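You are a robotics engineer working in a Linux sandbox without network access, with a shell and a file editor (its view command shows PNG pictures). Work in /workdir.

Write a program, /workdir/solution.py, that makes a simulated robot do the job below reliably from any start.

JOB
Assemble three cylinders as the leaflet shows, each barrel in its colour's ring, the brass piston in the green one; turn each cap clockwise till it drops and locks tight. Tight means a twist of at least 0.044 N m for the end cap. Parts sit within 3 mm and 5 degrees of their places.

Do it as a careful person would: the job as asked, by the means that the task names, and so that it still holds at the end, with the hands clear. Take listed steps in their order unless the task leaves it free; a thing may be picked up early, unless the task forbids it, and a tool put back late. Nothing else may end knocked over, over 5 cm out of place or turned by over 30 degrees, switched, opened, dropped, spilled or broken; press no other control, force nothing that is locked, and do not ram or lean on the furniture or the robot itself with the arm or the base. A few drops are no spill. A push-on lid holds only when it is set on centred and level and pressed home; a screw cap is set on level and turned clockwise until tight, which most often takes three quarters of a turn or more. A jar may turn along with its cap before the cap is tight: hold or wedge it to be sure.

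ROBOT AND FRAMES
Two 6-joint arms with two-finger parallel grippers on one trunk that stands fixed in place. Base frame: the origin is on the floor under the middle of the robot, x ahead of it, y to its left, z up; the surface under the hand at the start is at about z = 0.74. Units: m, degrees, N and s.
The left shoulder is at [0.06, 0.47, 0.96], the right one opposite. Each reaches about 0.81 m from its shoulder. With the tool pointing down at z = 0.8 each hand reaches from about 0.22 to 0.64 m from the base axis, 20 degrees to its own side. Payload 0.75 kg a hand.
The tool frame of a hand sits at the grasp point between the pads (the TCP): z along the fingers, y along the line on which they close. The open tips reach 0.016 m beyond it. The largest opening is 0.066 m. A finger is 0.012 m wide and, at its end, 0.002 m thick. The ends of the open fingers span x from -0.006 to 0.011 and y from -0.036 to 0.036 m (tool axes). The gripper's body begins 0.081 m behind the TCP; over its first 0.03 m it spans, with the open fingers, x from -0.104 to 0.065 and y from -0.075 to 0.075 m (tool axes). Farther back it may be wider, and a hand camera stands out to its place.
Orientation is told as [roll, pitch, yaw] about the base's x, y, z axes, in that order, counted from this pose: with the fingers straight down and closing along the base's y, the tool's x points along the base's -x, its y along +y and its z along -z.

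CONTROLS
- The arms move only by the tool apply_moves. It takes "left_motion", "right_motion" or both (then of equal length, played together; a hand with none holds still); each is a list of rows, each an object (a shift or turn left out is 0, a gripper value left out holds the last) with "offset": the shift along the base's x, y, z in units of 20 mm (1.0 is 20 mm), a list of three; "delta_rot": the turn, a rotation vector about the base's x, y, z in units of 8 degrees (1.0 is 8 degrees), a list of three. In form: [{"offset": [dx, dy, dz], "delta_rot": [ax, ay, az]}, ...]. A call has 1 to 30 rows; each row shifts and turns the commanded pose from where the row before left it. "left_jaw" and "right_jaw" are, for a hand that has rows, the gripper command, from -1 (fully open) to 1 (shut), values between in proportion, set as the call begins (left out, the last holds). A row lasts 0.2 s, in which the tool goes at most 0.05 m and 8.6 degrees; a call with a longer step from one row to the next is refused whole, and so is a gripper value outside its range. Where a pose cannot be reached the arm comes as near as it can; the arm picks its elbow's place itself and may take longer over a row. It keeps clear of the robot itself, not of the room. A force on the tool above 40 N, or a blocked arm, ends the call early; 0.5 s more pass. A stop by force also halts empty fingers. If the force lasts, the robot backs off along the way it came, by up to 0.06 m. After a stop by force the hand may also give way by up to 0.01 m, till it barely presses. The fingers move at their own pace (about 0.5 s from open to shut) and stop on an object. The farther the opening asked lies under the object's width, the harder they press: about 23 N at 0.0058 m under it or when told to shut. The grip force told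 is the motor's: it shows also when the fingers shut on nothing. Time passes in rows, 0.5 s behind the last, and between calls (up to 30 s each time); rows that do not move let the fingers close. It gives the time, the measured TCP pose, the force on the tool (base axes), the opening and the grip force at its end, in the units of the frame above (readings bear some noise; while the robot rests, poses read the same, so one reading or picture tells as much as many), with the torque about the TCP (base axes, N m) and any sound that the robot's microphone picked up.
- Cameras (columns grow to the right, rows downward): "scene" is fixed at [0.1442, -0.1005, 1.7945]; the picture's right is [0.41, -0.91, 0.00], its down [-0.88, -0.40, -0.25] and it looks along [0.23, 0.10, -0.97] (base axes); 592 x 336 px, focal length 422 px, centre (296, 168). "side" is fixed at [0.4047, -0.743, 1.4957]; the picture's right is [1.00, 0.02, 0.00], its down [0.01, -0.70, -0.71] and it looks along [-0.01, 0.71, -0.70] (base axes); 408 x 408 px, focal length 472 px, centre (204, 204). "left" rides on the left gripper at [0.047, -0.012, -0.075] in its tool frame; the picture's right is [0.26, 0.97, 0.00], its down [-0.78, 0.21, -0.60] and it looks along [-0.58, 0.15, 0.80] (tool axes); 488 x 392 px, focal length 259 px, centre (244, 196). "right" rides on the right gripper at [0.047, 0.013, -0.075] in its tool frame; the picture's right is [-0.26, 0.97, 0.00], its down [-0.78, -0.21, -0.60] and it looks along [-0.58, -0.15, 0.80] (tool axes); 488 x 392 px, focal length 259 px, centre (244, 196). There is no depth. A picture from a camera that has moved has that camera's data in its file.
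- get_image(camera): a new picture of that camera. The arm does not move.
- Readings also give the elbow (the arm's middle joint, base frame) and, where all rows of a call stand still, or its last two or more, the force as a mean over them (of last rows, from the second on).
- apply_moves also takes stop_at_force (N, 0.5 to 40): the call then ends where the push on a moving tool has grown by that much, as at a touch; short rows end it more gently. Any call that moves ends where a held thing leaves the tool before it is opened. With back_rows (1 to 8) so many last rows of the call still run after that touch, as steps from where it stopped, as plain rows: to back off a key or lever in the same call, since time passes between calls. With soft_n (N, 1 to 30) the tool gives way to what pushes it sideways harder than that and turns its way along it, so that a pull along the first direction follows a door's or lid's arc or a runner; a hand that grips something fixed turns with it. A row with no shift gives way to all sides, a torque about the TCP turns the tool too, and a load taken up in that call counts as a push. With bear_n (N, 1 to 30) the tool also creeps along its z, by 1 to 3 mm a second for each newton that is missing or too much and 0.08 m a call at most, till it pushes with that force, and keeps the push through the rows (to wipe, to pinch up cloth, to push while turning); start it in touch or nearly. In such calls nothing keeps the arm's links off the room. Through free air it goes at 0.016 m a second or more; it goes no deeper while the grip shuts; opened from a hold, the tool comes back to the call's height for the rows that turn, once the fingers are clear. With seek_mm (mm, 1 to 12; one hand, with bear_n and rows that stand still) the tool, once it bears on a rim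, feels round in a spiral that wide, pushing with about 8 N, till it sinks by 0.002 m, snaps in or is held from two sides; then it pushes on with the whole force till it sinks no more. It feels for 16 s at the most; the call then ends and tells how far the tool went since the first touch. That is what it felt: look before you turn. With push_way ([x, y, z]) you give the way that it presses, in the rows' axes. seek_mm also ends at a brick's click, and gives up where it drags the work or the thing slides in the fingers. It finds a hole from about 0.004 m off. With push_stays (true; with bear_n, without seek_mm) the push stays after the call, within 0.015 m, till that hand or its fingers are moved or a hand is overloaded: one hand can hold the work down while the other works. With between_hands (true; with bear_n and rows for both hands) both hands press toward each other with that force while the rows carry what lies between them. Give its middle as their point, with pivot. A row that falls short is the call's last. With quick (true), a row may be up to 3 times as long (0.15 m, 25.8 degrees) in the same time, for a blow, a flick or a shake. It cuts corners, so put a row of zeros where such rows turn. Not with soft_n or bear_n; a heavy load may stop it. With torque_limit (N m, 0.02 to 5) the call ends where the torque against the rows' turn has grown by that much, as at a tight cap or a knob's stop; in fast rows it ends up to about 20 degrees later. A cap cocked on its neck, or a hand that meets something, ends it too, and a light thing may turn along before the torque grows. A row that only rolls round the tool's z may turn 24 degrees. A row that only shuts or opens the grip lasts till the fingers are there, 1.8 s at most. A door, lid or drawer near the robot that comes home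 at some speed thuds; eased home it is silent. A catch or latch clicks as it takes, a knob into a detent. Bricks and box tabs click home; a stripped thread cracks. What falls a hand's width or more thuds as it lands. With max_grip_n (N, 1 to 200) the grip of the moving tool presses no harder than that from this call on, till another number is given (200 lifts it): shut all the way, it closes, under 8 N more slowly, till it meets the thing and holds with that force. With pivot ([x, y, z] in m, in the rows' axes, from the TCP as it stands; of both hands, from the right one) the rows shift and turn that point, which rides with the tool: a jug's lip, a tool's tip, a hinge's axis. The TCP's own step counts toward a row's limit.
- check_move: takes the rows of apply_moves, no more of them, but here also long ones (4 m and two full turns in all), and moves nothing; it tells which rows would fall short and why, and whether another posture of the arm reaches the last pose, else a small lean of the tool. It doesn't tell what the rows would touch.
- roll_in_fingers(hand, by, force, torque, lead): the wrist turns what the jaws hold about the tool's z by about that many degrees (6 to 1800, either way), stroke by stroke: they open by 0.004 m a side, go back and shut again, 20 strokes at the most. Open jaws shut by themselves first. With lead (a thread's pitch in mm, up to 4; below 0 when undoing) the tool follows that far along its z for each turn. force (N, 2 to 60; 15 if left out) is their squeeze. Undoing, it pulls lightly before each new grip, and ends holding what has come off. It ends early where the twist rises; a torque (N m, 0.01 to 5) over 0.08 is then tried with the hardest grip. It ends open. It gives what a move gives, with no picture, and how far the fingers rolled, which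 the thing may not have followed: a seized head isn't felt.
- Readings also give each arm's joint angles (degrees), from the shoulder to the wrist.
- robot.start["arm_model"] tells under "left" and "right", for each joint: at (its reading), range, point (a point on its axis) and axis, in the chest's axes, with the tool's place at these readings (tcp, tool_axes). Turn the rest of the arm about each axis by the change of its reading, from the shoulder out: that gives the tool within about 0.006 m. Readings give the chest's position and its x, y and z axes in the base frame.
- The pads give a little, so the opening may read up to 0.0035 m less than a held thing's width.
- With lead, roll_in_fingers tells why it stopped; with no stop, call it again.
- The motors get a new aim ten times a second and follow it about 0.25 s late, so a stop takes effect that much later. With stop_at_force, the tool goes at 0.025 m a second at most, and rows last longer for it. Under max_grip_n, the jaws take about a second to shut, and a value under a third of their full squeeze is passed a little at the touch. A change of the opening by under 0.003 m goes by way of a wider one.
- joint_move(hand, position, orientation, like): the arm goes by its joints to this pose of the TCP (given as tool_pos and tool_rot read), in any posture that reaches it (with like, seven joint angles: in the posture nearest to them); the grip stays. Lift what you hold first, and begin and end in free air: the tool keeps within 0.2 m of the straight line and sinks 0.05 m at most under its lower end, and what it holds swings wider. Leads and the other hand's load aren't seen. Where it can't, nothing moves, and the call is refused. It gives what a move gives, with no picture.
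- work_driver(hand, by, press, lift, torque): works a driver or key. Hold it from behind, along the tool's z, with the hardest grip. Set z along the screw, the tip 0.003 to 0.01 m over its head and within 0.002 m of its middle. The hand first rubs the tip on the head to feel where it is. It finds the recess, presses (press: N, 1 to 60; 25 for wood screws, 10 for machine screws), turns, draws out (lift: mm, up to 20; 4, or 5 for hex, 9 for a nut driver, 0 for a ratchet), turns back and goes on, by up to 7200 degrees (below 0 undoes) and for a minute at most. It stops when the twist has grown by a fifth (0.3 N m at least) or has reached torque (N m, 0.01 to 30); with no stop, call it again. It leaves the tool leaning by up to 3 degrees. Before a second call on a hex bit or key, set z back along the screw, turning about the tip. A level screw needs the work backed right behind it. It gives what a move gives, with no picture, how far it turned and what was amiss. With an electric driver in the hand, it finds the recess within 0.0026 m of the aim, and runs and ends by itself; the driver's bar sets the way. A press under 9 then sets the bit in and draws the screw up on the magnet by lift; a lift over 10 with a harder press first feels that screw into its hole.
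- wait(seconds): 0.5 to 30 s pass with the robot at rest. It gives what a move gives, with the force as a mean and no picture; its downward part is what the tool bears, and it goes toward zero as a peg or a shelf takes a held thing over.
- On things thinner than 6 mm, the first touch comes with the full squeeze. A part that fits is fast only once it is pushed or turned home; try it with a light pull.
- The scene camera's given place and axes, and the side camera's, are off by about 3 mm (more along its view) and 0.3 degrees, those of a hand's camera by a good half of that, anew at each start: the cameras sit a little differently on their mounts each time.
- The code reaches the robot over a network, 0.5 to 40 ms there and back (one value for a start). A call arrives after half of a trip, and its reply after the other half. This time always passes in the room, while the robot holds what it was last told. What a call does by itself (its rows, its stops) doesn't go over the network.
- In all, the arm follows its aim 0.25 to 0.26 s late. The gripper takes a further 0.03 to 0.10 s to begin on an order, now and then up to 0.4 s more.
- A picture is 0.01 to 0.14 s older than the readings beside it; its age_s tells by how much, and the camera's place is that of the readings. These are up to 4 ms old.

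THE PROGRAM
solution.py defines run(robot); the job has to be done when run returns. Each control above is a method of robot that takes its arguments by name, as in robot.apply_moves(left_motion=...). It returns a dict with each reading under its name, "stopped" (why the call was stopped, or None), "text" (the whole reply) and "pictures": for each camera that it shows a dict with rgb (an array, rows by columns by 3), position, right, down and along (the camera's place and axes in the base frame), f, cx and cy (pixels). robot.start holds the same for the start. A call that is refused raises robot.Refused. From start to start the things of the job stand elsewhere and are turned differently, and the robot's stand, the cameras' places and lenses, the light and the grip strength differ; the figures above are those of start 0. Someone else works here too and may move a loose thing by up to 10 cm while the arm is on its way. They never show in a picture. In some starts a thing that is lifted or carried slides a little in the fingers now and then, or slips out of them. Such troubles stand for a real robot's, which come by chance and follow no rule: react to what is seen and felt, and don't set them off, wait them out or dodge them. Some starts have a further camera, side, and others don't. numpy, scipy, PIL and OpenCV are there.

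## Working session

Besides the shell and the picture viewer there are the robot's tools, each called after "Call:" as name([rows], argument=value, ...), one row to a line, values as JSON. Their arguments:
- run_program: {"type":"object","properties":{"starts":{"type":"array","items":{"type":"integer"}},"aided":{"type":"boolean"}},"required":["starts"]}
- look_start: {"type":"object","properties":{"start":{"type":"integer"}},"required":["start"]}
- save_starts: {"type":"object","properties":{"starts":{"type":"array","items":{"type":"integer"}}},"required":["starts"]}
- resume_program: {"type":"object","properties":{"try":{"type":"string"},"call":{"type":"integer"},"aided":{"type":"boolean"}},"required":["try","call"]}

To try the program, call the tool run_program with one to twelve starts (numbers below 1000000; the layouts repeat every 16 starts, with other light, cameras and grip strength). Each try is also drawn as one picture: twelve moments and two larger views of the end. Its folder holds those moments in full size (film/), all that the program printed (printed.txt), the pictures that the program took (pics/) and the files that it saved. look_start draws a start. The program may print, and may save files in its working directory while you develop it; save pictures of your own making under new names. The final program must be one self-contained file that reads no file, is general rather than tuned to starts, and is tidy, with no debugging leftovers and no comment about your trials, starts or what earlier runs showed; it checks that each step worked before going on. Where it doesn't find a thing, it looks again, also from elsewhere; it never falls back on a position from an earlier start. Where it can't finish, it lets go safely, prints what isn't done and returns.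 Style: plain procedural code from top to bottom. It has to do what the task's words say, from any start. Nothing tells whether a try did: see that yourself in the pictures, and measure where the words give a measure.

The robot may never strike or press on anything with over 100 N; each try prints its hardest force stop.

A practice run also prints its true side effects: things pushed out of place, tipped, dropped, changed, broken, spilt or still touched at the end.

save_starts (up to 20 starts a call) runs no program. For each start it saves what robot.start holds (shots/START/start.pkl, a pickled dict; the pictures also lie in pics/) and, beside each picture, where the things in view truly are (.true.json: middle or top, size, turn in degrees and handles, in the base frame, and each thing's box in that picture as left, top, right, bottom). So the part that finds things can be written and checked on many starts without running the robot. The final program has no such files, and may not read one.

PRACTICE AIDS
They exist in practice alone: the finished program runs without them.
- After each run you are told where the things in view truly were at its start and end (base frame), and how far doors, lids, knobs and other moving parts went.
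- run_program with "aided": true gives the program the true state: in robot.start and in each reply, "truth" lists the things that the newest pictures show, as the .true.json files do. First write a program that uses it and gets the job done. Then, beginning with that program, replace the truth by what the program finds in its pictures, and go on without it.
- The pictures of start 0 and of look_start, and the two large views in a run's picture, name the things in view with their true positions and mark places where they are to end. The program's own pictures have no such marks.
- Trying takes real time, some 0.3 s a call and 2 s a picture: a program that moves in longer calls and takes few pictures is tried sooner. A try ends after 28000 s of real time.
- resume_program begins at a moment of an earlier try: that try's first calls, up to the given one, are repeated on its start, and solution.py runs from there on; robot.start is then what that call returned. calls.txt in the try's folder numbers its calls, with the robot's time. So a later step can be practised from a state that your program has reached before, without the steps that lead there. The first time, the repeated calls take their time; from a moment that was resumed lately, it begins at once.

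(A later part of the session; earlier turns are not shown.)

View /workdir/v/a.png

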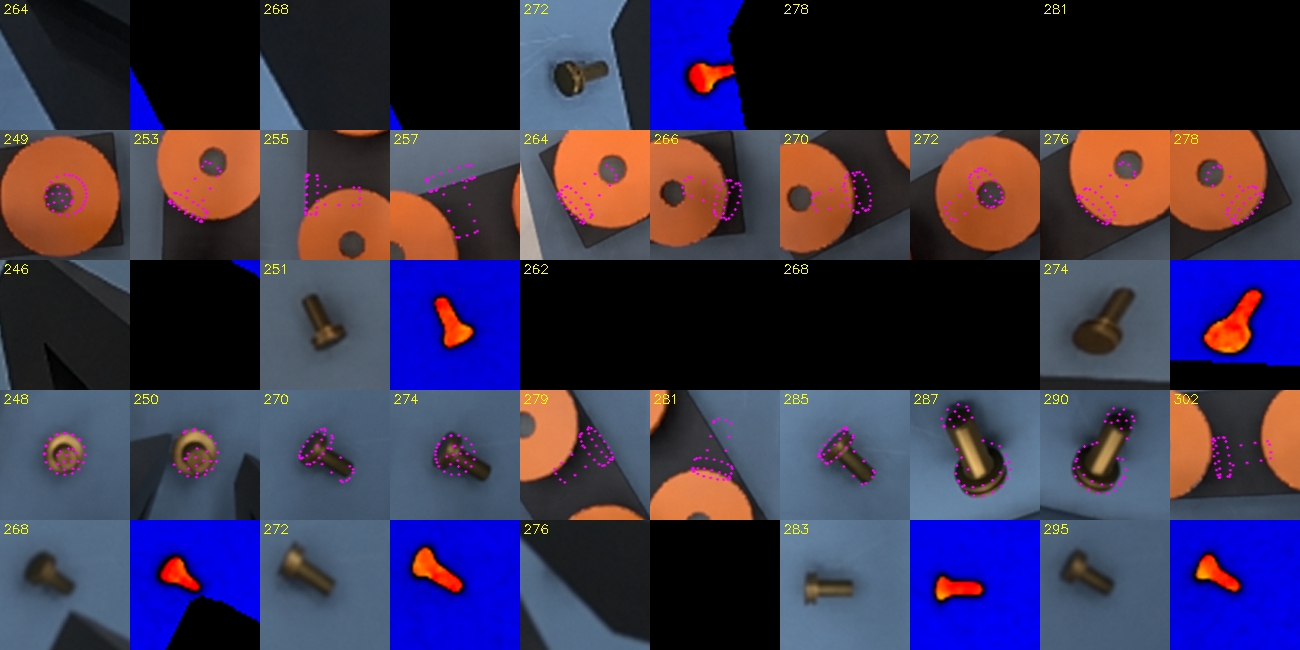

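```bash
cd /workdir && ls && wc -l lib/*.py && diff -rq lib lib_053; cat exp/inject.py
```

```text
build.py
dev
exp
lib
lib_034
lib_036
lib_040
lib_041
lib_042
lib_045
lib_053
lib_ok033
lib_old1
lib_old2
lib_old3
pics
runs
shots
solution.py
solution_033.py
solution_040.py
solution_042.py
solution_045.py
solution_053.py
start0
v
  138 lib/a_kin.py
  170 lib/b_move.py
  360 lib/c_see.py
  185 lib/d_find.py
  148 lib/e_plan.py
  209 lib/f_survey.py
  355 lib/g_handle.py
  200 lib/h_finish.py
   78 lib/i_run.py
 1843 total
Files lib/c_see.py and lib_053/c_see.py differ
Files lib/d_find.py and lib_053/d_find.py differ
Files lib/f_survey.py and lib_053/f_survey.py differ
Files lib/g_handle.py and lib_053/g_handle.py differ
Files lib/h_finish.py and lib_053/h_finish.py differ
_send = send
_inject = {"rng": None, "held": None, "at": None, "count": {}}
DROP = {"barrel": 0, "piston": 1, "spring": 0.7, "cap": 0}
LAST_STEP = 9
EARLY = True


def send(arm, rows, **options):
    I = _inject
    if I["rng"] is None: I["rng"] = np.random.default_rng(int(abs(arm["q"][0]) * 1e9))
    held = arm["held"]
    if held is not None and any(rows) and len(rows) > 3 and is_holding(arm):
        if held is not I["held"]:
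            k = _OUT[max(i for i, l in enumerate(_OUT) if " STEP " in l)].split("STEP")[1]
            I["held"] = held; I["at"] = None
            if k not in I["count"]:
                I["count"][k] = 1
                if I["rng"].random() < DROP[sort_of(held["kind"])]: I["at"] = int(I["rng"].integers(3, 9 if EARLY else 22))
        if I["at"] is not None:
            n = I["at"]; I["at"] -= len(rows)
            if I["at"] < 0:
                I["at"] = None
                if n: _send(arm, rows[:n])
                _send(arm, (rows[n:n + 2] + [{}] * 3)[:3], **jaw_order(arm, arm["opening"] + 3.2 * MM))
                _send(arm, [{}] * 6, **jaw_order(arm, 0, GRIPS[sort_of(held["kind"])][2]))
                dbg("NOTE DROP", (foot(arm) / MM).round().astype(int))
                hold_here(arm)
                raise RuntimeError("dropped")
    _send(arm, rows, **options)


del STEPS[LAST_STEP:]
```

```bash
cd /workdir && cat lib/c_see.py lib/d_find.py
```

```text
# ---------------------------------------------------------------- shapes

def circle(radius, z, y=0.0, count=None):
    """Points of a level circle, each followed by its tangent."""
    angle = np.linspace(0, 2 * np.pi, count or int(np.clip(radius * 4, 12, 64)), endpoint=False)
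    c, s = np.cos(angle), np.sin(angle)
    return np.column_stack([radius * c * MM, (y + radius * s) * MM, np.full_like(c, z * MM), -s, c, 0 * c])


def segment(start, end, count):
    way = np.subtract(end, start)
    points = start + (np.arange(count)[:, None] + 0.5) / count * way
    return np.hstack([points * MM, np.tile(way / length(way), (count, 1))])


def make_shape(edges, tubes=(), walls=()):
    """A shape from millimetres: its edges, the solid tubes (y, outer, inner, bottom, top) that hide
    what lies behind them, and the round walls (radius, bottom, top) whose outlines show."""
    return {"edges": np.vstack(edges), "tubes": np.reshape(tubes, (-1, 5)) * MM, "walls": list(walls)}


def barrel_shape(bore):
    rims = [(20, 0), (20, 25), (12.55, 23.4), (bore, 23.4)]
    return make_shape([circle(*rim) for rim in rims],
                      [(0, 20, 17.7, 0, 25), (0, 12.55, bore, 0, 23.4), (0, 20, -1, 0, 3)], [(20, 0, 25)])


def piston_shape(disc):
    rims = [(disc, 0), (disc, 4.2), (3.75, 22), (1.5, 22)]
    return make_shape([circle(radius, z, count=int(8 * radius)) for radius, z in rims],
                      [(0, disc, -1, 0, 4.2), (0, 3.75, -1, 0, 22)], [(disc, 0, 4.2), (3.75, 4.2, 22)])


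def jig_shape():
    edges, tubes = [], []
    for y in (-81, 0, 81):
        edges += [circle(27.2, 7.8, y), circle(27.2, 0, y), circle(20.7, 6.45, y), circle(20.7, 0, y)]
        tubes += [(y, 27.2, 22.05, -1, 7.8), (y, 27.2, 20.7, -1, 6.45)]
    for side in (-1, 1):
        edges += [segment((40 * side, -126, 0), (40 * side, 126, 0), 50),
                  segment((-40, 126 * side, 0), (40, 126 * side, 0), 16)]
    return make_shape(edges, tubes)


SHAPES = {
    "jig": jig_shape(),
    "yellow barrel": barrel_shape(10.5), "green barrel": barrel_shape(8.5), "white barrel": barrel_shape(10.5),
    "red piston": piston_shape(10), "brass piston": piston_shape(8),
    "spring": make_shape([circle(7.5, 0), circle(7.5, 16)], [(0, 7.7, 6.3, 0, 16)], [(7.5, 0, 16)]),
    "cap": make_shape([circle(20.27, 5), circle(20.27, 8), circle(5, 8)], [(0, 20.27, 5, 5, 8)]),
}
COIL = np.array([rot_z(2 * np.pi * turns) @ (7, 0, np.interp(turns, (0, 0.7, 3.8, 4.5), (0.4, 0.9, 15.1, 15.6)))
                 for turns in np.linspace(0, 4.5, 91)]) * MM
# How far a part leans when it has fallen over.
FALLEN = {"red piston": 109 * DEG, "brass piston": 103 * DEG, "spring": 90 * DEG}
PLATE, STAND = 14 * MM, 20 * MM
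RING_PITCH = 81 * MM
RINGS = {"yellow": 1, "green": 0, "white": -1}
# Radius and height of each kind of part.
SIZES = {kind: (shape["tubes"][:, 1].max(), shape["tubes"][:, 4].max()) for kind, shape in SHAPES.items()}
# Half the depth, half the width and the height of the leaflet, which stands like a tent.
LEAFLET = np.array([96.5, 210, 265]) * MM
# One finger in the tool frame, in millimetres, with y counted outward from its pad.
FINGER_EDGES = [((0, 0, 16.6), (5, 0, 16.1), 10), ((-1.3, 0.1, 14.8), (-21, 5.64, -40), 40),
                ((9.9, 4.15, 12), (16.2, 18.8, -20), 30)]
FINGER_CORNERS = np.array([(9.5, 0, 16.3), (-1.2, 0, 16.6), (9.5, 2.6, 16.3), (-1.2, 2.6, 16.6), (-21, 5.6, -40),
                           (18.8, 6, -37), (19.5, 26.6, -37), (-21, 27, -40), (-28, 6, -60), (-28, 30, -60)])
KNUCKLE_CORNERS = np.array([(18.8, 6, -36), (19.5, 27, -36), (27, 5.5, -45), (27, 27, -44), (-28, 6, -60),
                            (-28, 30, -60), (27, 5.5, -62), (27, 30, -62)])
# The fingers' red, green and blue in a picture without a colour cast.
FINGER_COLOUR = np.array([30, 31.5, 33.3])


def ring_pose(jig, ring):
    return jig @ frame((0, RINGS[ring] * RING_PITCH, 0))


def has_fallen(pose):
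    return lean(pose) > 60 * DEG


def lowest(kind, pose):
    """The height of a part's lowest point."""
    return carry(pose, SHAPES[kind]["edges"][:, :3])[:, 2].min()


def on_finger(points, side, opening):
    return (np.asarray(points) + (0, opening / 2 / MM, 0)) * (1, side, 1)


def outline(shape, eye):
    """The edges of a shape and the outlines of its walls, seen from a place in its own frame."""
    pieces = [shape["edges"]]
    for radius, bottom, top in shape["walls"]:
        if length(eye[:2]) > 1.5 * radius * MM:
            for side in (-1, 1):
                angle = np.arctan2(eye[1], eye[0]) + side * np.arccos(radius * MM / length(eye[:2]))
                x, y = radius * np.cos(angle), radius * np.sin(angle)
                count = int((top - bottom) * length(eye[:2]) / length(eye) / 1.5) + 1
                pieces.append(segment((x, y, bottom), (x, y, top), count))
    return np.vstack(pieces)


def hidden(points, eye, tubes):
    """Which points lie behind one of the tubes, seen from the eye."""
    skin = 0.12 * MM
    ray = eye - points
    rise = np.where(abs(ray[:, 2]) < 1e-9, 1e-9, ray[:, 2])
    a = (ray[:, :2] ** 2).sum(1) + 1e-15
    behind = np.zeros(len(points), bool)
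    for y, outer, inner, bottom, top in tubes:
        start = points[:, :2] - (0, y)
        b, c = (start * ray[:, :2]).sum(1), (start ** 2).sum(1)
        enter, leave = np.sort(np.clip((np.array([[bottom + skin], [top - skin]]) - points[:, 2]) / rise, 0, 1), 0)
        nearest, first, last = (a * t * t + 2 * b * t + c for t in (np.clip(-b / a, enter, leave), enter, leave))
        behind |= (leave > enter) & (nearest < (outer - skin) ** 2) & (np.sqrt(np.maximum(first, last)) > inner + skin)
    return behind


# ---------------------------------------------------------------- pictures

def camera_pose(picture):
    axes = np.column_stack([picture["right"], picture["down"], picture["along"]])
    return frame(picture["position"], Rotation.from_matrix(axes).as_matrix())


def make_view(picture, camera):
    image = cv2.GaussianBlur(picture["rgb"].astype(np.float32), (0, 0), 0.6)
    clear = np.zeros(image.shape[:2], np.float32)
    clear[4:-4, 4:-4] = 1
    return {"image": image, "clear": clear, "camera": camera, "f": picture["f"],
            "middle": np.array([picture["cx"], picture["cy"]]) - 0.5}


def project(view, points):
    local = carry(invert(view["camera"]), points)
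    return local[..., :2] / np.maximum(local[..., 2:], 2 * MM) * view["f"] + view["middle"]


def sample(image, pixels):
    """The image's values at pixel places of any array shape; zero outside it."""
    flat = pixels.reshape(-1, 2).astype(np.float32)
    padded = np.vstack([flat, np.zeros((1024 - len(flat) % 1024, 2), np.float32)]).reshape(-1, 1024, 2)
    values = cv2.remap(image, padded, None, cv2.INTER_LINEAR).reshape((-1,) + image.shape[2:])
    return values[:len(flat)].reshape(pixels.shape[:-1] + image.shape[2:])


def balance_colours(view):
    """Takes out the colour cast that shows on the grey fingers."""
    grey = np.median(view["image"][4:-4:3, 4:-4:3][view["clear"][4:-4:3, 4:-4:3] == 0], 0)
    gain = (FINGER_COLOUR / (grey + 1)) ** 0.7
    view["image"] *= np.float32(gain / gain[1])


def hand_view(arm):
    """A new picture from the hand, with the fingers masked out and the colours balanced."""
    picture = arm["robot"].get_image(camera=arm["hand"])["pictures"][arm["hand"]]
    tool = true_pose(arm)
    view = dict(make_view(picture, tool @ arm["mount"]), tool=tool, arm=arm, q=arm["q"], held=arm["held"])
    view.update(call=len(_LOG), opening=arm["opening"])  #D
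    for side, corners in itertools.product((-1, 1), (FINGER_CORNERS, KNUCKLE_CORNERS)):
        pixels = project(view, carry(tool, on_finger(corners, side, arm["opening"]) * MM))
        hull = cv2.convexHull(np.round(pixels).astype(np.int32))
        cv2.fillConvexPoly(view["clear"], hull, 0)
        cv2.polylines(view["clear"], [hull], True, 0, 7)
    balance_colours(view)
    return view


def visible_edges(view, shape, pose, blockers=()):
    """The outline points that a view should show: in the base frame, in pixels, and their normals."""
    eye = view["camera"][:3, 3]
    edges = outline(shape, carry(invert(pose), eye))
    points = carry(pose, edges[:, :3])
    pixels = project(view, points)
    along = project(view, carry(pose, edges[:, :3] + 0.1 * MM * edges[:, 3:])) - pixels
    normals = along[:, ::-1] * (1, -1) / (length(along)[:, None] + 1e-12)
    shown = sample(view["clear"], pixels) > 0.99
    for other, place in [(shape, pose), *blockers]:
        shown &= ~hidden(carry(invert(place), points), carry(invert(place), eye), other["tubes"])
    return points[shown], pixels[shown], normals[shown]


def edge_map(view):
    """Strength of the picture's edges, from 0 to 1, times the cosine and sine of their doubled angle."""
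    if view.get("edges") is None:
        dx, dy = (cv2.Sobel(view["image"], cv2.CV_32F, *order, scale=1 / 8) for order in ((1, 0), (0, 1)))
        doubled = np.dstack([(dx * dx - dy * dy).sum(2), 2 * (dx * dy).sum(2)])
        strength = np.sqrt(length(doubled))[..., None] + 1e-6
        view["edges"] = (doubled / (strength * (strength + 6))).astype(np.float32)
    return view["edges"]


def edge_match(view, pixels, normals):
    """How well the picture's edges agree with these, from -1 to 1 at each pixel."""
    doubled = np.stack([normals[..., 0] ** 2 - normals[..., 1] ** 2, 2 * normals[..., 0] * normals[..., 1]], -1)
    return (sample(edge_map(view), pixels) * doubled).sum(-1) * sample(view["clear"], pixels)


def level_shifts(reach, pitch):
    """A grid of level shifts; the reach is one number, or one for x and one for y."""
    counts = (np.broadcast_to(reach, 2) / pitch).astype(int)
    return grid(*[np.arange(-count, count + 1) * pitch for count in counts], [0])


def sweep(view, shape, pose, reach, blockers=()):
    """The pose, shifted on the level by up to reach, at which the shape's outline matches best."""
    points, _, normals = visible_edges(view, shape, pose, blockers)
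    shifts = level_shifts(reach, 1.5 * length(pose[:3, 3] - view["camera"][:3, 3]) / view["f"])
    score = edge_match(view, project(view, points + shifts[:, None]), normals).sum(1)
    return frame(shifts[np.argmax(score - length(shifts))]) @ pose


def edges_near(view, pixels, normals, reach):
    """For each pixel, the distance along its normal to the likeliest edge within reach, or nan."""
    steps = np.arange(-reach - 1, reach + 1.01, 0.5)
    probes = pixels[:, None] + steps[:, None] * normals[:, None]
    aside = (normals[:, ::-1] * (1, -1))[:, None]
    profile = sum(sample(view["image"], probes + k * aside) for k in (-1, 0, 1)) / 3
    slope = length(profile[:, 2:] - profile[:, :-2])
    before, here, after = slope[:, :-2], slope[:, 1:-1], slope[:, 2:]
    peak = (here > before) & (here >= after) & (here > 4) & (sample(view["clear"], probes[:, 2:-2]) > 0.5)
    offsets = steps[2:-2] + 0.25 * (before - after) / np.minimum(before - 2 * here + after, -1e-6)
    merit = peak * here * np.exp(-0.5 * (steps[2:-2] / (0.6 * reach)) ** 2)
    return np.where(peak.any(1), offsets[np.arange(len(pixels)), merit.argmax(1)], np.nan)


def pixel_slopes(view, points, normals, pivot):
    """Movement of each point along its normal in the picture, for a shift and a turn about the pivot."""
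    local = carry(invert(view["camera"]), points)
    depth = local[:, 2:]
    way = np.hstack([normals, -(normals * local[:, :2]).sum(1, keepdims=True) / depth]) * view["f"] / depth
    way = way @ view["camera"][:3, :3].T
    return np.hstack([way, np.cross(points - pivot, way)])


def fit_shape(view, shape, pose, spread, blockers=(), reaches=(4, 3, 2, 2)):
    """Fits a pose to the picture's edges; spread tells how far it may shift (mm) and turn (degrees).

    Gives the pose, the share of the outline that was found, and the information matrix of the fit.
    """
    prior = np.diag(1 / (np.array(spread) * np.repeat([MM, DEG], 3)) ** 2)
    total, share, information = np.zeros(6), 0.0, np.zeros((6, 6))
    for reach in reaches:
        current = nudged(pose, total)
        points, pixels, normals = visible_edges(view, shape, current, blockers)
        if len(points) < 12:
            return pose, 0.0, np.zeros((6, 6))
        offsets = edges_near(view, pixels, normals, reach)
        found = np.isfinite(offsets)
        slopes = pixel_slopes(view, points[found], normals[found], current[:3, 3])
        target = offsets[found] + slopes @ total
        for scale in np.linspace(reach / 2, reach / 5, 6):
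            weight = 1 / (1 + ((target - slopes @ total) / scale) ** 2)
            information = slopes.T @ (slopes * weight[:, None])
            total = np.linalg.solve(information + prior, slopes.T @ (weight * target))
        share = np.sum(abs(target - slopes @ total) < 0.7) / len(points)
    return nudged(pose, total), share, information


def darkness(view, size):
    """How much darker each pixel is than its surroundings, for things thinner than size pixels."""
    if size not in view:
        bright = view["image"] @ np.float32([0.15, 0.35, 0.5])
        disc = cv2.getStructuringElement(cv2.MORPH_ELLIPSE, (size, size))
        around = cv2.morphologyEx(bright, cv2.MORPH_CLOSE, disc)
        view[size] = (around - bright) / (around + 12) * view["clear"]
    return view[size]


def coil_match(view, pose):
    """Correlation between the dark lines in the picture and a spring drawn at this pose."""
    middle = carry(pose, (0, 0, 8 * MM))
    scale = view["f"] * MM / max(carry(invert(view["camera"]), middle)[2], 0.05)
    half = int(14 * scale) + 2
    corner = np.round(project(view, middle)).astype(int) - half
    window = np.s_[corner[1]:corner[1] + 2 * half, corner[0]:corner[0] + 2 * half]
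    clear = view["clear"][window] > 0
    if corner.min() < 0 or clear.shape != (2 * half, 2 * half) or clear.mean() < 0.4:
        return 0.0
    drawn = np.zeros((6 * half, 6 * half), np.uint8)
    wire = np.round(((project(view, carry(pose, COIL)) - corner) * 3 + 1) * 16).astype(np.int32)
    cv2.polylines(drawn, [wire], False, 255, max(1, round(3 * scale - 1)), cv2.LINE_AA, 4)
    drawn = cv2.resize(drawn, clear.shape, interpolation=cv2.INTER_AREA).astype(np.float32)
    a, b = cv2.GaussianBlur(drawn, (0, 0), 0.9)[clear], darkness(view, 4 * int(1.5 * scale) + 5)[window][clear]
    return float(np.mean((a - a.mean()) * b) / ((a.std() + 1) * np.hypot(b.std(), 0.02)))


def fit_spring(view, pose, spread, reach):
    """Fits a spring's pose within reach of a guess; gives the pose and how well it matches."""
    scale = view["f"] * MM / length(pose[:3, 3] - view["camera"][:3, 3])
    shifts = level_shifts(reach, 1.2 * MM / scale)
    guesses = []
    for angle in np.arange(0, 360, 45) * DEG:
        turned = pose @ frame(axes=rot_z(angle))
        dark = sample(darkness(view, 4 * int(1.5 * scale) + 5), project(view, carry(turned, COIL) + shifts[:, None]))
        guesses.append(frame(shifts[np.sqrt(dark).mean(1).argmax()]) @ turned)
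    guess = max(guesses, key=lambda p: coil_match(view, p)) @ frame((0, 0, 8 * MM))
    spread = np.r_[np.array(spread) * np.repeat([MM, DEG], 3), 10]

    def placed(x):
        return nudged(guess, x[:6]) @ frame((0, 0, -8 * MM), rot_z(x[6]))

    def merit(x):
        return coil_match(view, placed(x)) - 0.004 * np.sum((x / spread) ** 2)

    ray = guess[:3, 3] - view["camera"][:3, 3]
    moves = np.vstack([np.diag(np.minimum(spread, [0.6 * MM] * 3 + [4 * DEG] * 3 + [25 * DEG])),
                       np.r_[2 * MM * ray / length(ray), np.zeros(4)]])
    best = np.zeros(7)
    for size in (1, 1, 1, 1, 0.5, 0.5, 0.5, 0.25, 0.25):
        for move in moves * size:
            best = max((best, best + move, best - move), key=merit)
    return placed(best), coil_match(view, placed(best))


def locate(view, kind, pose, reach, spread, blockers=()):
    """A part's pose near a guess, and how sure the match is, from 0 to 1."""
    if kind == "spring":
        return fit_spring(view, pose, spread, reach)
    if "piston" in kind:
        shade = np.log(view["image"].sum(2) + 24) / 2
        view = dict(view, image=100 * np.dstack([tint(view).real, tint(view).imag, shade]), edges=None)
    return fit_shape(view, SHAPES[kind], sweep(view, SHAPES[kind], pose, reach, blockers), spread, blockers)[:2]


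# ---------------------------------------------------------------- calibration

def calibrate_camera(arm):
    """Finds how the camera sits on its mount from the edges of the open fingers."""
    edges = [segment(on_finger(start, side, arm["opening"]), on_finger(end, side, arm["opening"]), count)
             for side in (-1, 1) for start, end, count in FINGER_EDGES]
    picture = arm["robot"].get_image(camera=arm["hand"])["pictures"][arm["hand"]]
    view = make_view(picture, arm["mount"])
    points, _, normals = visible_edges(view, make_shape(edges), frame())
    shifts = grid(*[np.arange(-5, 5.1, 0.5) * MM] * 3)
    score = edge_match(view, project(view, points[::3] + shifts[:, None]), normals[::3]).sum(1)
    fingers, share, _ = fit_shape(view, make_shape(edges), frame(shifts[score.argmax()]), (2, 2, 2, 0.02, 0.02, 0.02))
    if share > 0.6:
        arm.update({"mount": invert(fingers) @ arm["mount"], "camera known": True})


def learn_errors(arm, view, jig, seen, information):
    """Refits the arm's errors to all its sightings of the jig; the newest count most."""
    tool = jig @ invert(seen) @ view["tool"]
    to_jig = np.eye(6)
    to_jig[:3, 3:] = np.cross(jig[:3, 3] - tool[:3, 3], np.eye(3))
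    scatter = np.linalg.inv(to_jig.T @ information @ to_jig + np.eye(6))
    arm["sightings"].append((view["q"], tool, scatter + np.diag(np.repeat([0.7 * MM, 0.25 * DEG], 3) ** 2)))
    for _ in range(2):
        normal, pull = np.diag(ERROR_SPREAD ** -2.0), -arm["errors"] / ERROR_SPREAD ** 2
        for q, pose, spread in arm["sightings"][-40:]:
            joints = jacobian(q + joint_error(arm, q))
            slopes = np.hstack([joints, -joints * jacobian(q)[2], np.eye(6)[:, :3]])
            weighted = slopes.T @ np.linalg.inv(spread)
            normal += weighted @ slopes
            pull += weighted @ step_between(true_pose(arm, q), pose)
        arm["errors"] = arm["errors"] + np.linalg.solve(normal, pull)


# ---------------------------------------------------------------- finding things

CELL = 2 * MM
FIELD = np.stack(np.meshgrid(np.arange(0.14, 0.86, CELL), np.arange(-0.56, 0.56, CELL), [TABLE], indexing="ij"),
                 -1)[:, :, 0]
# Hue in degrees, narrowness, and the saturation at which a colour counts fully.
COLOURS = {"red": (-7, 2, 0.5), "cap": (51, 3, 0.4), "brass": (65, 1.2, 0.15), "yellow": (83, 2.5, 0.3),
           "green": (154, 1.5, 0.3), "mat": (-139, 1, 0.3)}


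def tint(view):
    """Each pixel's colour regardless of its brightness, as a complex number."""
    if "tint" not in view:
        r, g, b = np.log(view["image"] + 8).transpose(2, 0, 1)
        view["tint"] = r - g + 1j * (g - b)
    return view["tint"]


def colour_map(view, colour):
    """How much each pixel looks like the colour, from 0 to 1."""
    if colour not in view:
        if colour == "white":
            value = np.minimum((0.22 - abs(tint(view))) / 0.08, (view["image"][..., 1] - 100) / 40)
        else:
            hue, narrowness, full = COLOURS[colour]
            turned = tint(view) * np.complex64(np.exp(-1j * hue * DEG))
            value = (turned.real - narrowness * abs(turned.imag)) / full
        view[colour] = np.clip(value, 0, 1) * view["clear"]
    return view[colour]


def zone_kernel(*zones):
    """A filter for maps of the field that adds up the means of round zones (weight, inner, outer radius)."""
    half = int(max(zone[2] for zone in zones) / CELL) + 1
    radius = np.hypot(*np.mgrid[-half:half + 1, -half:half + 1]) * CELL
    masks = [(weight, (radius >= inner) & (radius < outer)) for weight, inner, outer in zones]
    return sum(weight * mask / mask.sum() for weight, mask in masks)


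def find_jig(view):
    """The jig's pose, from a green and a yellow ring one pitch apart, or None."""
    pixels = project(view, FIELD + (0, 0, PLATE + 7 * MM))
    kernel = zone_kernel((1, 20 * MM, 28 * MM), (-1, 0, 15 * MM), (-1, 32 * MM, 36 * MM))
    green, yellow = (cv2.filter2D(np.sqrt(sample(colour_map(view, colour), pixels)), -1, kernel).ravel()
                     for colour in ("green", "yellow"))
    places = FIELD.reshape(-1, 3) + (0, 0, PLATE)
    middle = places[green.argmax()]
    yellow *= abs(length(places - middle) - RING_PITCH) < 8 * MM
    if green.max() < 0.25 or yellow.max() < 0.3:
        return None
    return frame(middle, rot_z(bearing(places[yellow.argmax()] - middle) - np.pi / 2))


def find_leaflet(views, jig):
    """The leaflet's pose, as that of the white sheet that stands out best against the mat."""
    depth, width, height = LEAFLET
    slope = np.array([[depth, 0, height] / np.hypot(depth, height), [0, 1, 0]])
    best = np.array([jig[0, 3] + 0.3, jig[1, 3], 0])
    for pitch, count in ((16 * MM, 12), (6 * MM, 4), (3 * MM, 3)):
        border = [np.vstack([grid([inset], np.linspace(-0.95, 0.95, 16) * width),
                             grid(np.linspace(0.02, 0.15, 8), [inset - width, width - inset])]) @ slope - (depth, 0, 0)
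                  for inset in (pitch + 2 * MM, -pitch - 2 * MM)]
        steps = np.arange(-count, count + 1) * pitch
        places = grid(best[0] + steps, best[1] + steps, [TABLE])
        turns = best[2] + steps / width * 0.7
        score = np.zeros((len(turns), len(places)))
        for view, (i, turn) in itertools.product(views, enumerate(turns)):
            contrast = colour_map(view, "white") - colour_map(view, "mat")
            inside, outside = (sample(contrast, project(view, points @ rot_z(turn).T + places[:, None])).sum(1)
                               for points in border)
            score[i] += inside - outside
        i, j = np.unravel_index(score.argmax(), score.shape)
        best = np.r_[places[j, :2], turns[i]]
    return frame((*best[:2], TABLE), rot_z(best[2]))


def cover(view, mask, points, border=1):
    """Blanks in a mask of the picture all that lies among these points."""
    hull = cv2.convexHull(np.round(np.clip(project(view, points), -20000, 20000)).astype(np.int32))
    cv2.fillConvexPoly(mask, hull, 0)
    cv2.polylines(mask, [hull], True, 0, border)


def likeness(view, kind):
    """How much each pixel looks like a part of this kind, from 0 to 1."""
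    size = 4 * int(2 * view["f"] * MM / (view["camera"][2, 3] - TABLE)) + 7
    if kind == "spring":
        others = sum(colour_map(view, colour) for colour in ("red", "cap", "brass", "green", "white"))
        lit = cv2.morphologyEx(view["image"][..., 2], cv2.MORPH_CLOSE, np.ones((size, size))) > 65
        plain = np.clip(1 - cv2.blur(others, (size, size)), 0.3, 1)
        return np.clip(4 * darkness(view, size) - 0.15, 0, 1) * lit * plain
    if kind == "white barrel":
        white = cv2.morphologyEx(colour_map(view, "white"), cv2.MORPH_CLOSE, np.ones((size, size)))
        return white * np.clip(8 * darkness(view, size), 0, 1.5)
    return colour_map(view, kind.split()[0])


def ground(world, kind, place):
    """The height at which a part would stand here. Till all the stand's places are known, any cap is on one."""
    if np.all(abs(carry(invert(world["jig"]), place)[:2]) < (0.04, 0.126)):
        return TABLE + PLATE
    on_stand = any(length(pose[:2, 3] - place[:2]) < 25 * MM for pose in world["stand"])
    return TABLE + STAND * (on_stand or (kind == "cap" and len(world["stand"]) < len(RINGS)))


def is_ringed(view, pose):
    """Whether a thin dark line runs all round the place of a spring, with nothing coloured inside."""
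    middle = carry(pose, (0, 0, 8 * MM))
    scale = view["f"] * MM / max(carry(invert(view["camera"]), middle)[2], 0.05)
    pixels = project(view, middle) + scale * np.arange(4, 12, 0.5)[:, None, None] * circle(1, 0, count=36)[:, :2] / MM
    shown = sample(view["clear"], pixels).min(0) > 0.99
    dark = sample(darkness(view, 4 * int(scale / 2) + 5), pixels).max(0)
    coloured = sum(sample(colour_map(view, colour), pixels[:6]).mean() for colour in ("red", "brass", "cap"))
    return shown.mean() > 0.4 and np.percentile(dark[shown], 10) > 0.045 and coloured < 0.15


def looks_right(view, kind, pose):
    """Whether a part's top has its colour."""
    if kind == "spring":
        return coil_match(view, pose) > 0.62 if has_fallen(pose) else is_ringed(view, pose)
    radius, height = np.array(SIZES[kind]) / MM
    if has_fallen(pose):
        face = segment((0, 0, 2), (0, 0, height - 1), 20)
    else:
        face = circle(radius - 2, 4.2) if "piston" in kind else circle(18.8, height)
    pixels = project(view, carry(pose, face[:, :3]))
    return sample(colour_map(view, kind.split()[0]), pixels).sum() > 0.45 * sample(view["clear"], pixels).sum()


def depth_spread(kind):
    """How far a fit may move a part along the line of sight; the distance of a small part hardly shows."""
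    return 1.0 if SIZES[kind][0] > 15 * MM else 0.05


def leaning(kind, pose, yaw, cant):
    """The pose of a part that rests in the same place, but leans by cant toward the bearing yaw."""
    axes = rot_z(yaw) @ rot_y(cant) @ rot_z(bearing(pose[:, 0]) - yaw)
    canted = frame(carry(pose, (0, 0, 6 * MM)) - 6 * MM * axes[:, 2], axes)
    return raised(canted, lowest(kind, pose) - lowest(kind, canted))


def locate_upright(view, kind, guess, reach):
    return locate(view, kind, guess, reach, (4, 4, depth_spread(kind), 0.5, 0.5, 0.01))


def locate_anyhow(view, kind, guess, reach):
    """Locates a part that may also be propped up on the white edge of the jig or the tray, or may have fallen over."""
    pose, score = locate_upright(view, kind, guess, reach)
    beside = project(view, pose[:3, 3] + circle(SIZES[kind][0] / MM + 3, 0)[:, :3])
    fits = [(pose, score)]
    if score < 0.75 and ("piston" not in kind or sample(colour_map(view, "white"), beside).mean() > 0.05):
        fits += [locate(view, kind, leaning(kind, pose, yaw, 18 * DEG), 4 * MM,
                        (5, 5, depth_spread(kind), 10, 10, 0.01)) for yaw in YAWS[::6]]
    if score < 0.6 and kind in FALLEN:
        fallen = [locate(view, kind, leaning(kind, guess, yaw, FALLEN[kind]), reach, (4, 4, 0.05, 0.5, 0.5, 15))
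                  for yaw in YAWS[::2]]
        fits += [fit for fit in fallen if looks_right(view, kind, fit[0])]
    return max(fits, key=lambda fit: fit[1] + 0.1 * (fit is fits[0]))


def spot_parts(world, view, kind, locator):
    """The loose parts of one kind that a view seems to show."""
    radius, height = SIZES[kind]
    marks = likeness(view, kind).astype(np.float32)
    cover(view, marks, carry(world["leaflet"], LEAFLET * [(x, y, 1 - abs(x)) for x in (-1, 0, 1) for y in (-1, 1)]))
    for part in world["fitted"]:
        cover(view, marks, carry(part["pose"], SHAPES[part["kind"]]["edges"][:, :3]), 3)
    for ring in RINGS if radius < 15 * MM else ():
        cover(view, marks, carry(ring_pose(world["jig"], ring), circle(28, 4)[:, :3]), 3)
    middle = FIELD + (0, 0, STAND / 2 * (kind == "cap") + height * (0.3 if "piston" in kind else 0.6))
    kernel = zone_kernel((1, 0, radius), (-1.5, radius + 7 * MM, radius + 13 * MM))
    response = cv2.filter2D(sample(marks, project(view, middle)), -1, kernel)
    eye = view["camera"][:3, 3]
    response *= (length(FIELD - world["jig"][:3, 3]) < 0.46) & (length(FIELD - eye) < 1.6 * (eye[2] - TABLE))
    peaks = (response > 0.2) & (response == cv2.dilate(response, np.ones((15, 15))))
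    parts = []
    for place in middle[peaks][np.argsort(-response[peaks])][:12]:
        guess = frame((*place[:2], ground(world, kind, place)))
        pose, score = locator(view, kind, guess, 0.75 * radius)
        if looks_right(view, kind, pose):
            parts.append({"kind": kind, "pose": pose, "score": score, "range": length(place - eye)})
            parts[-1]["resp"] = response[tuple(np.round((place[:2] - FIELD[0, 0, :2]) / CELL).astype(int))]  #D
    return parts
```

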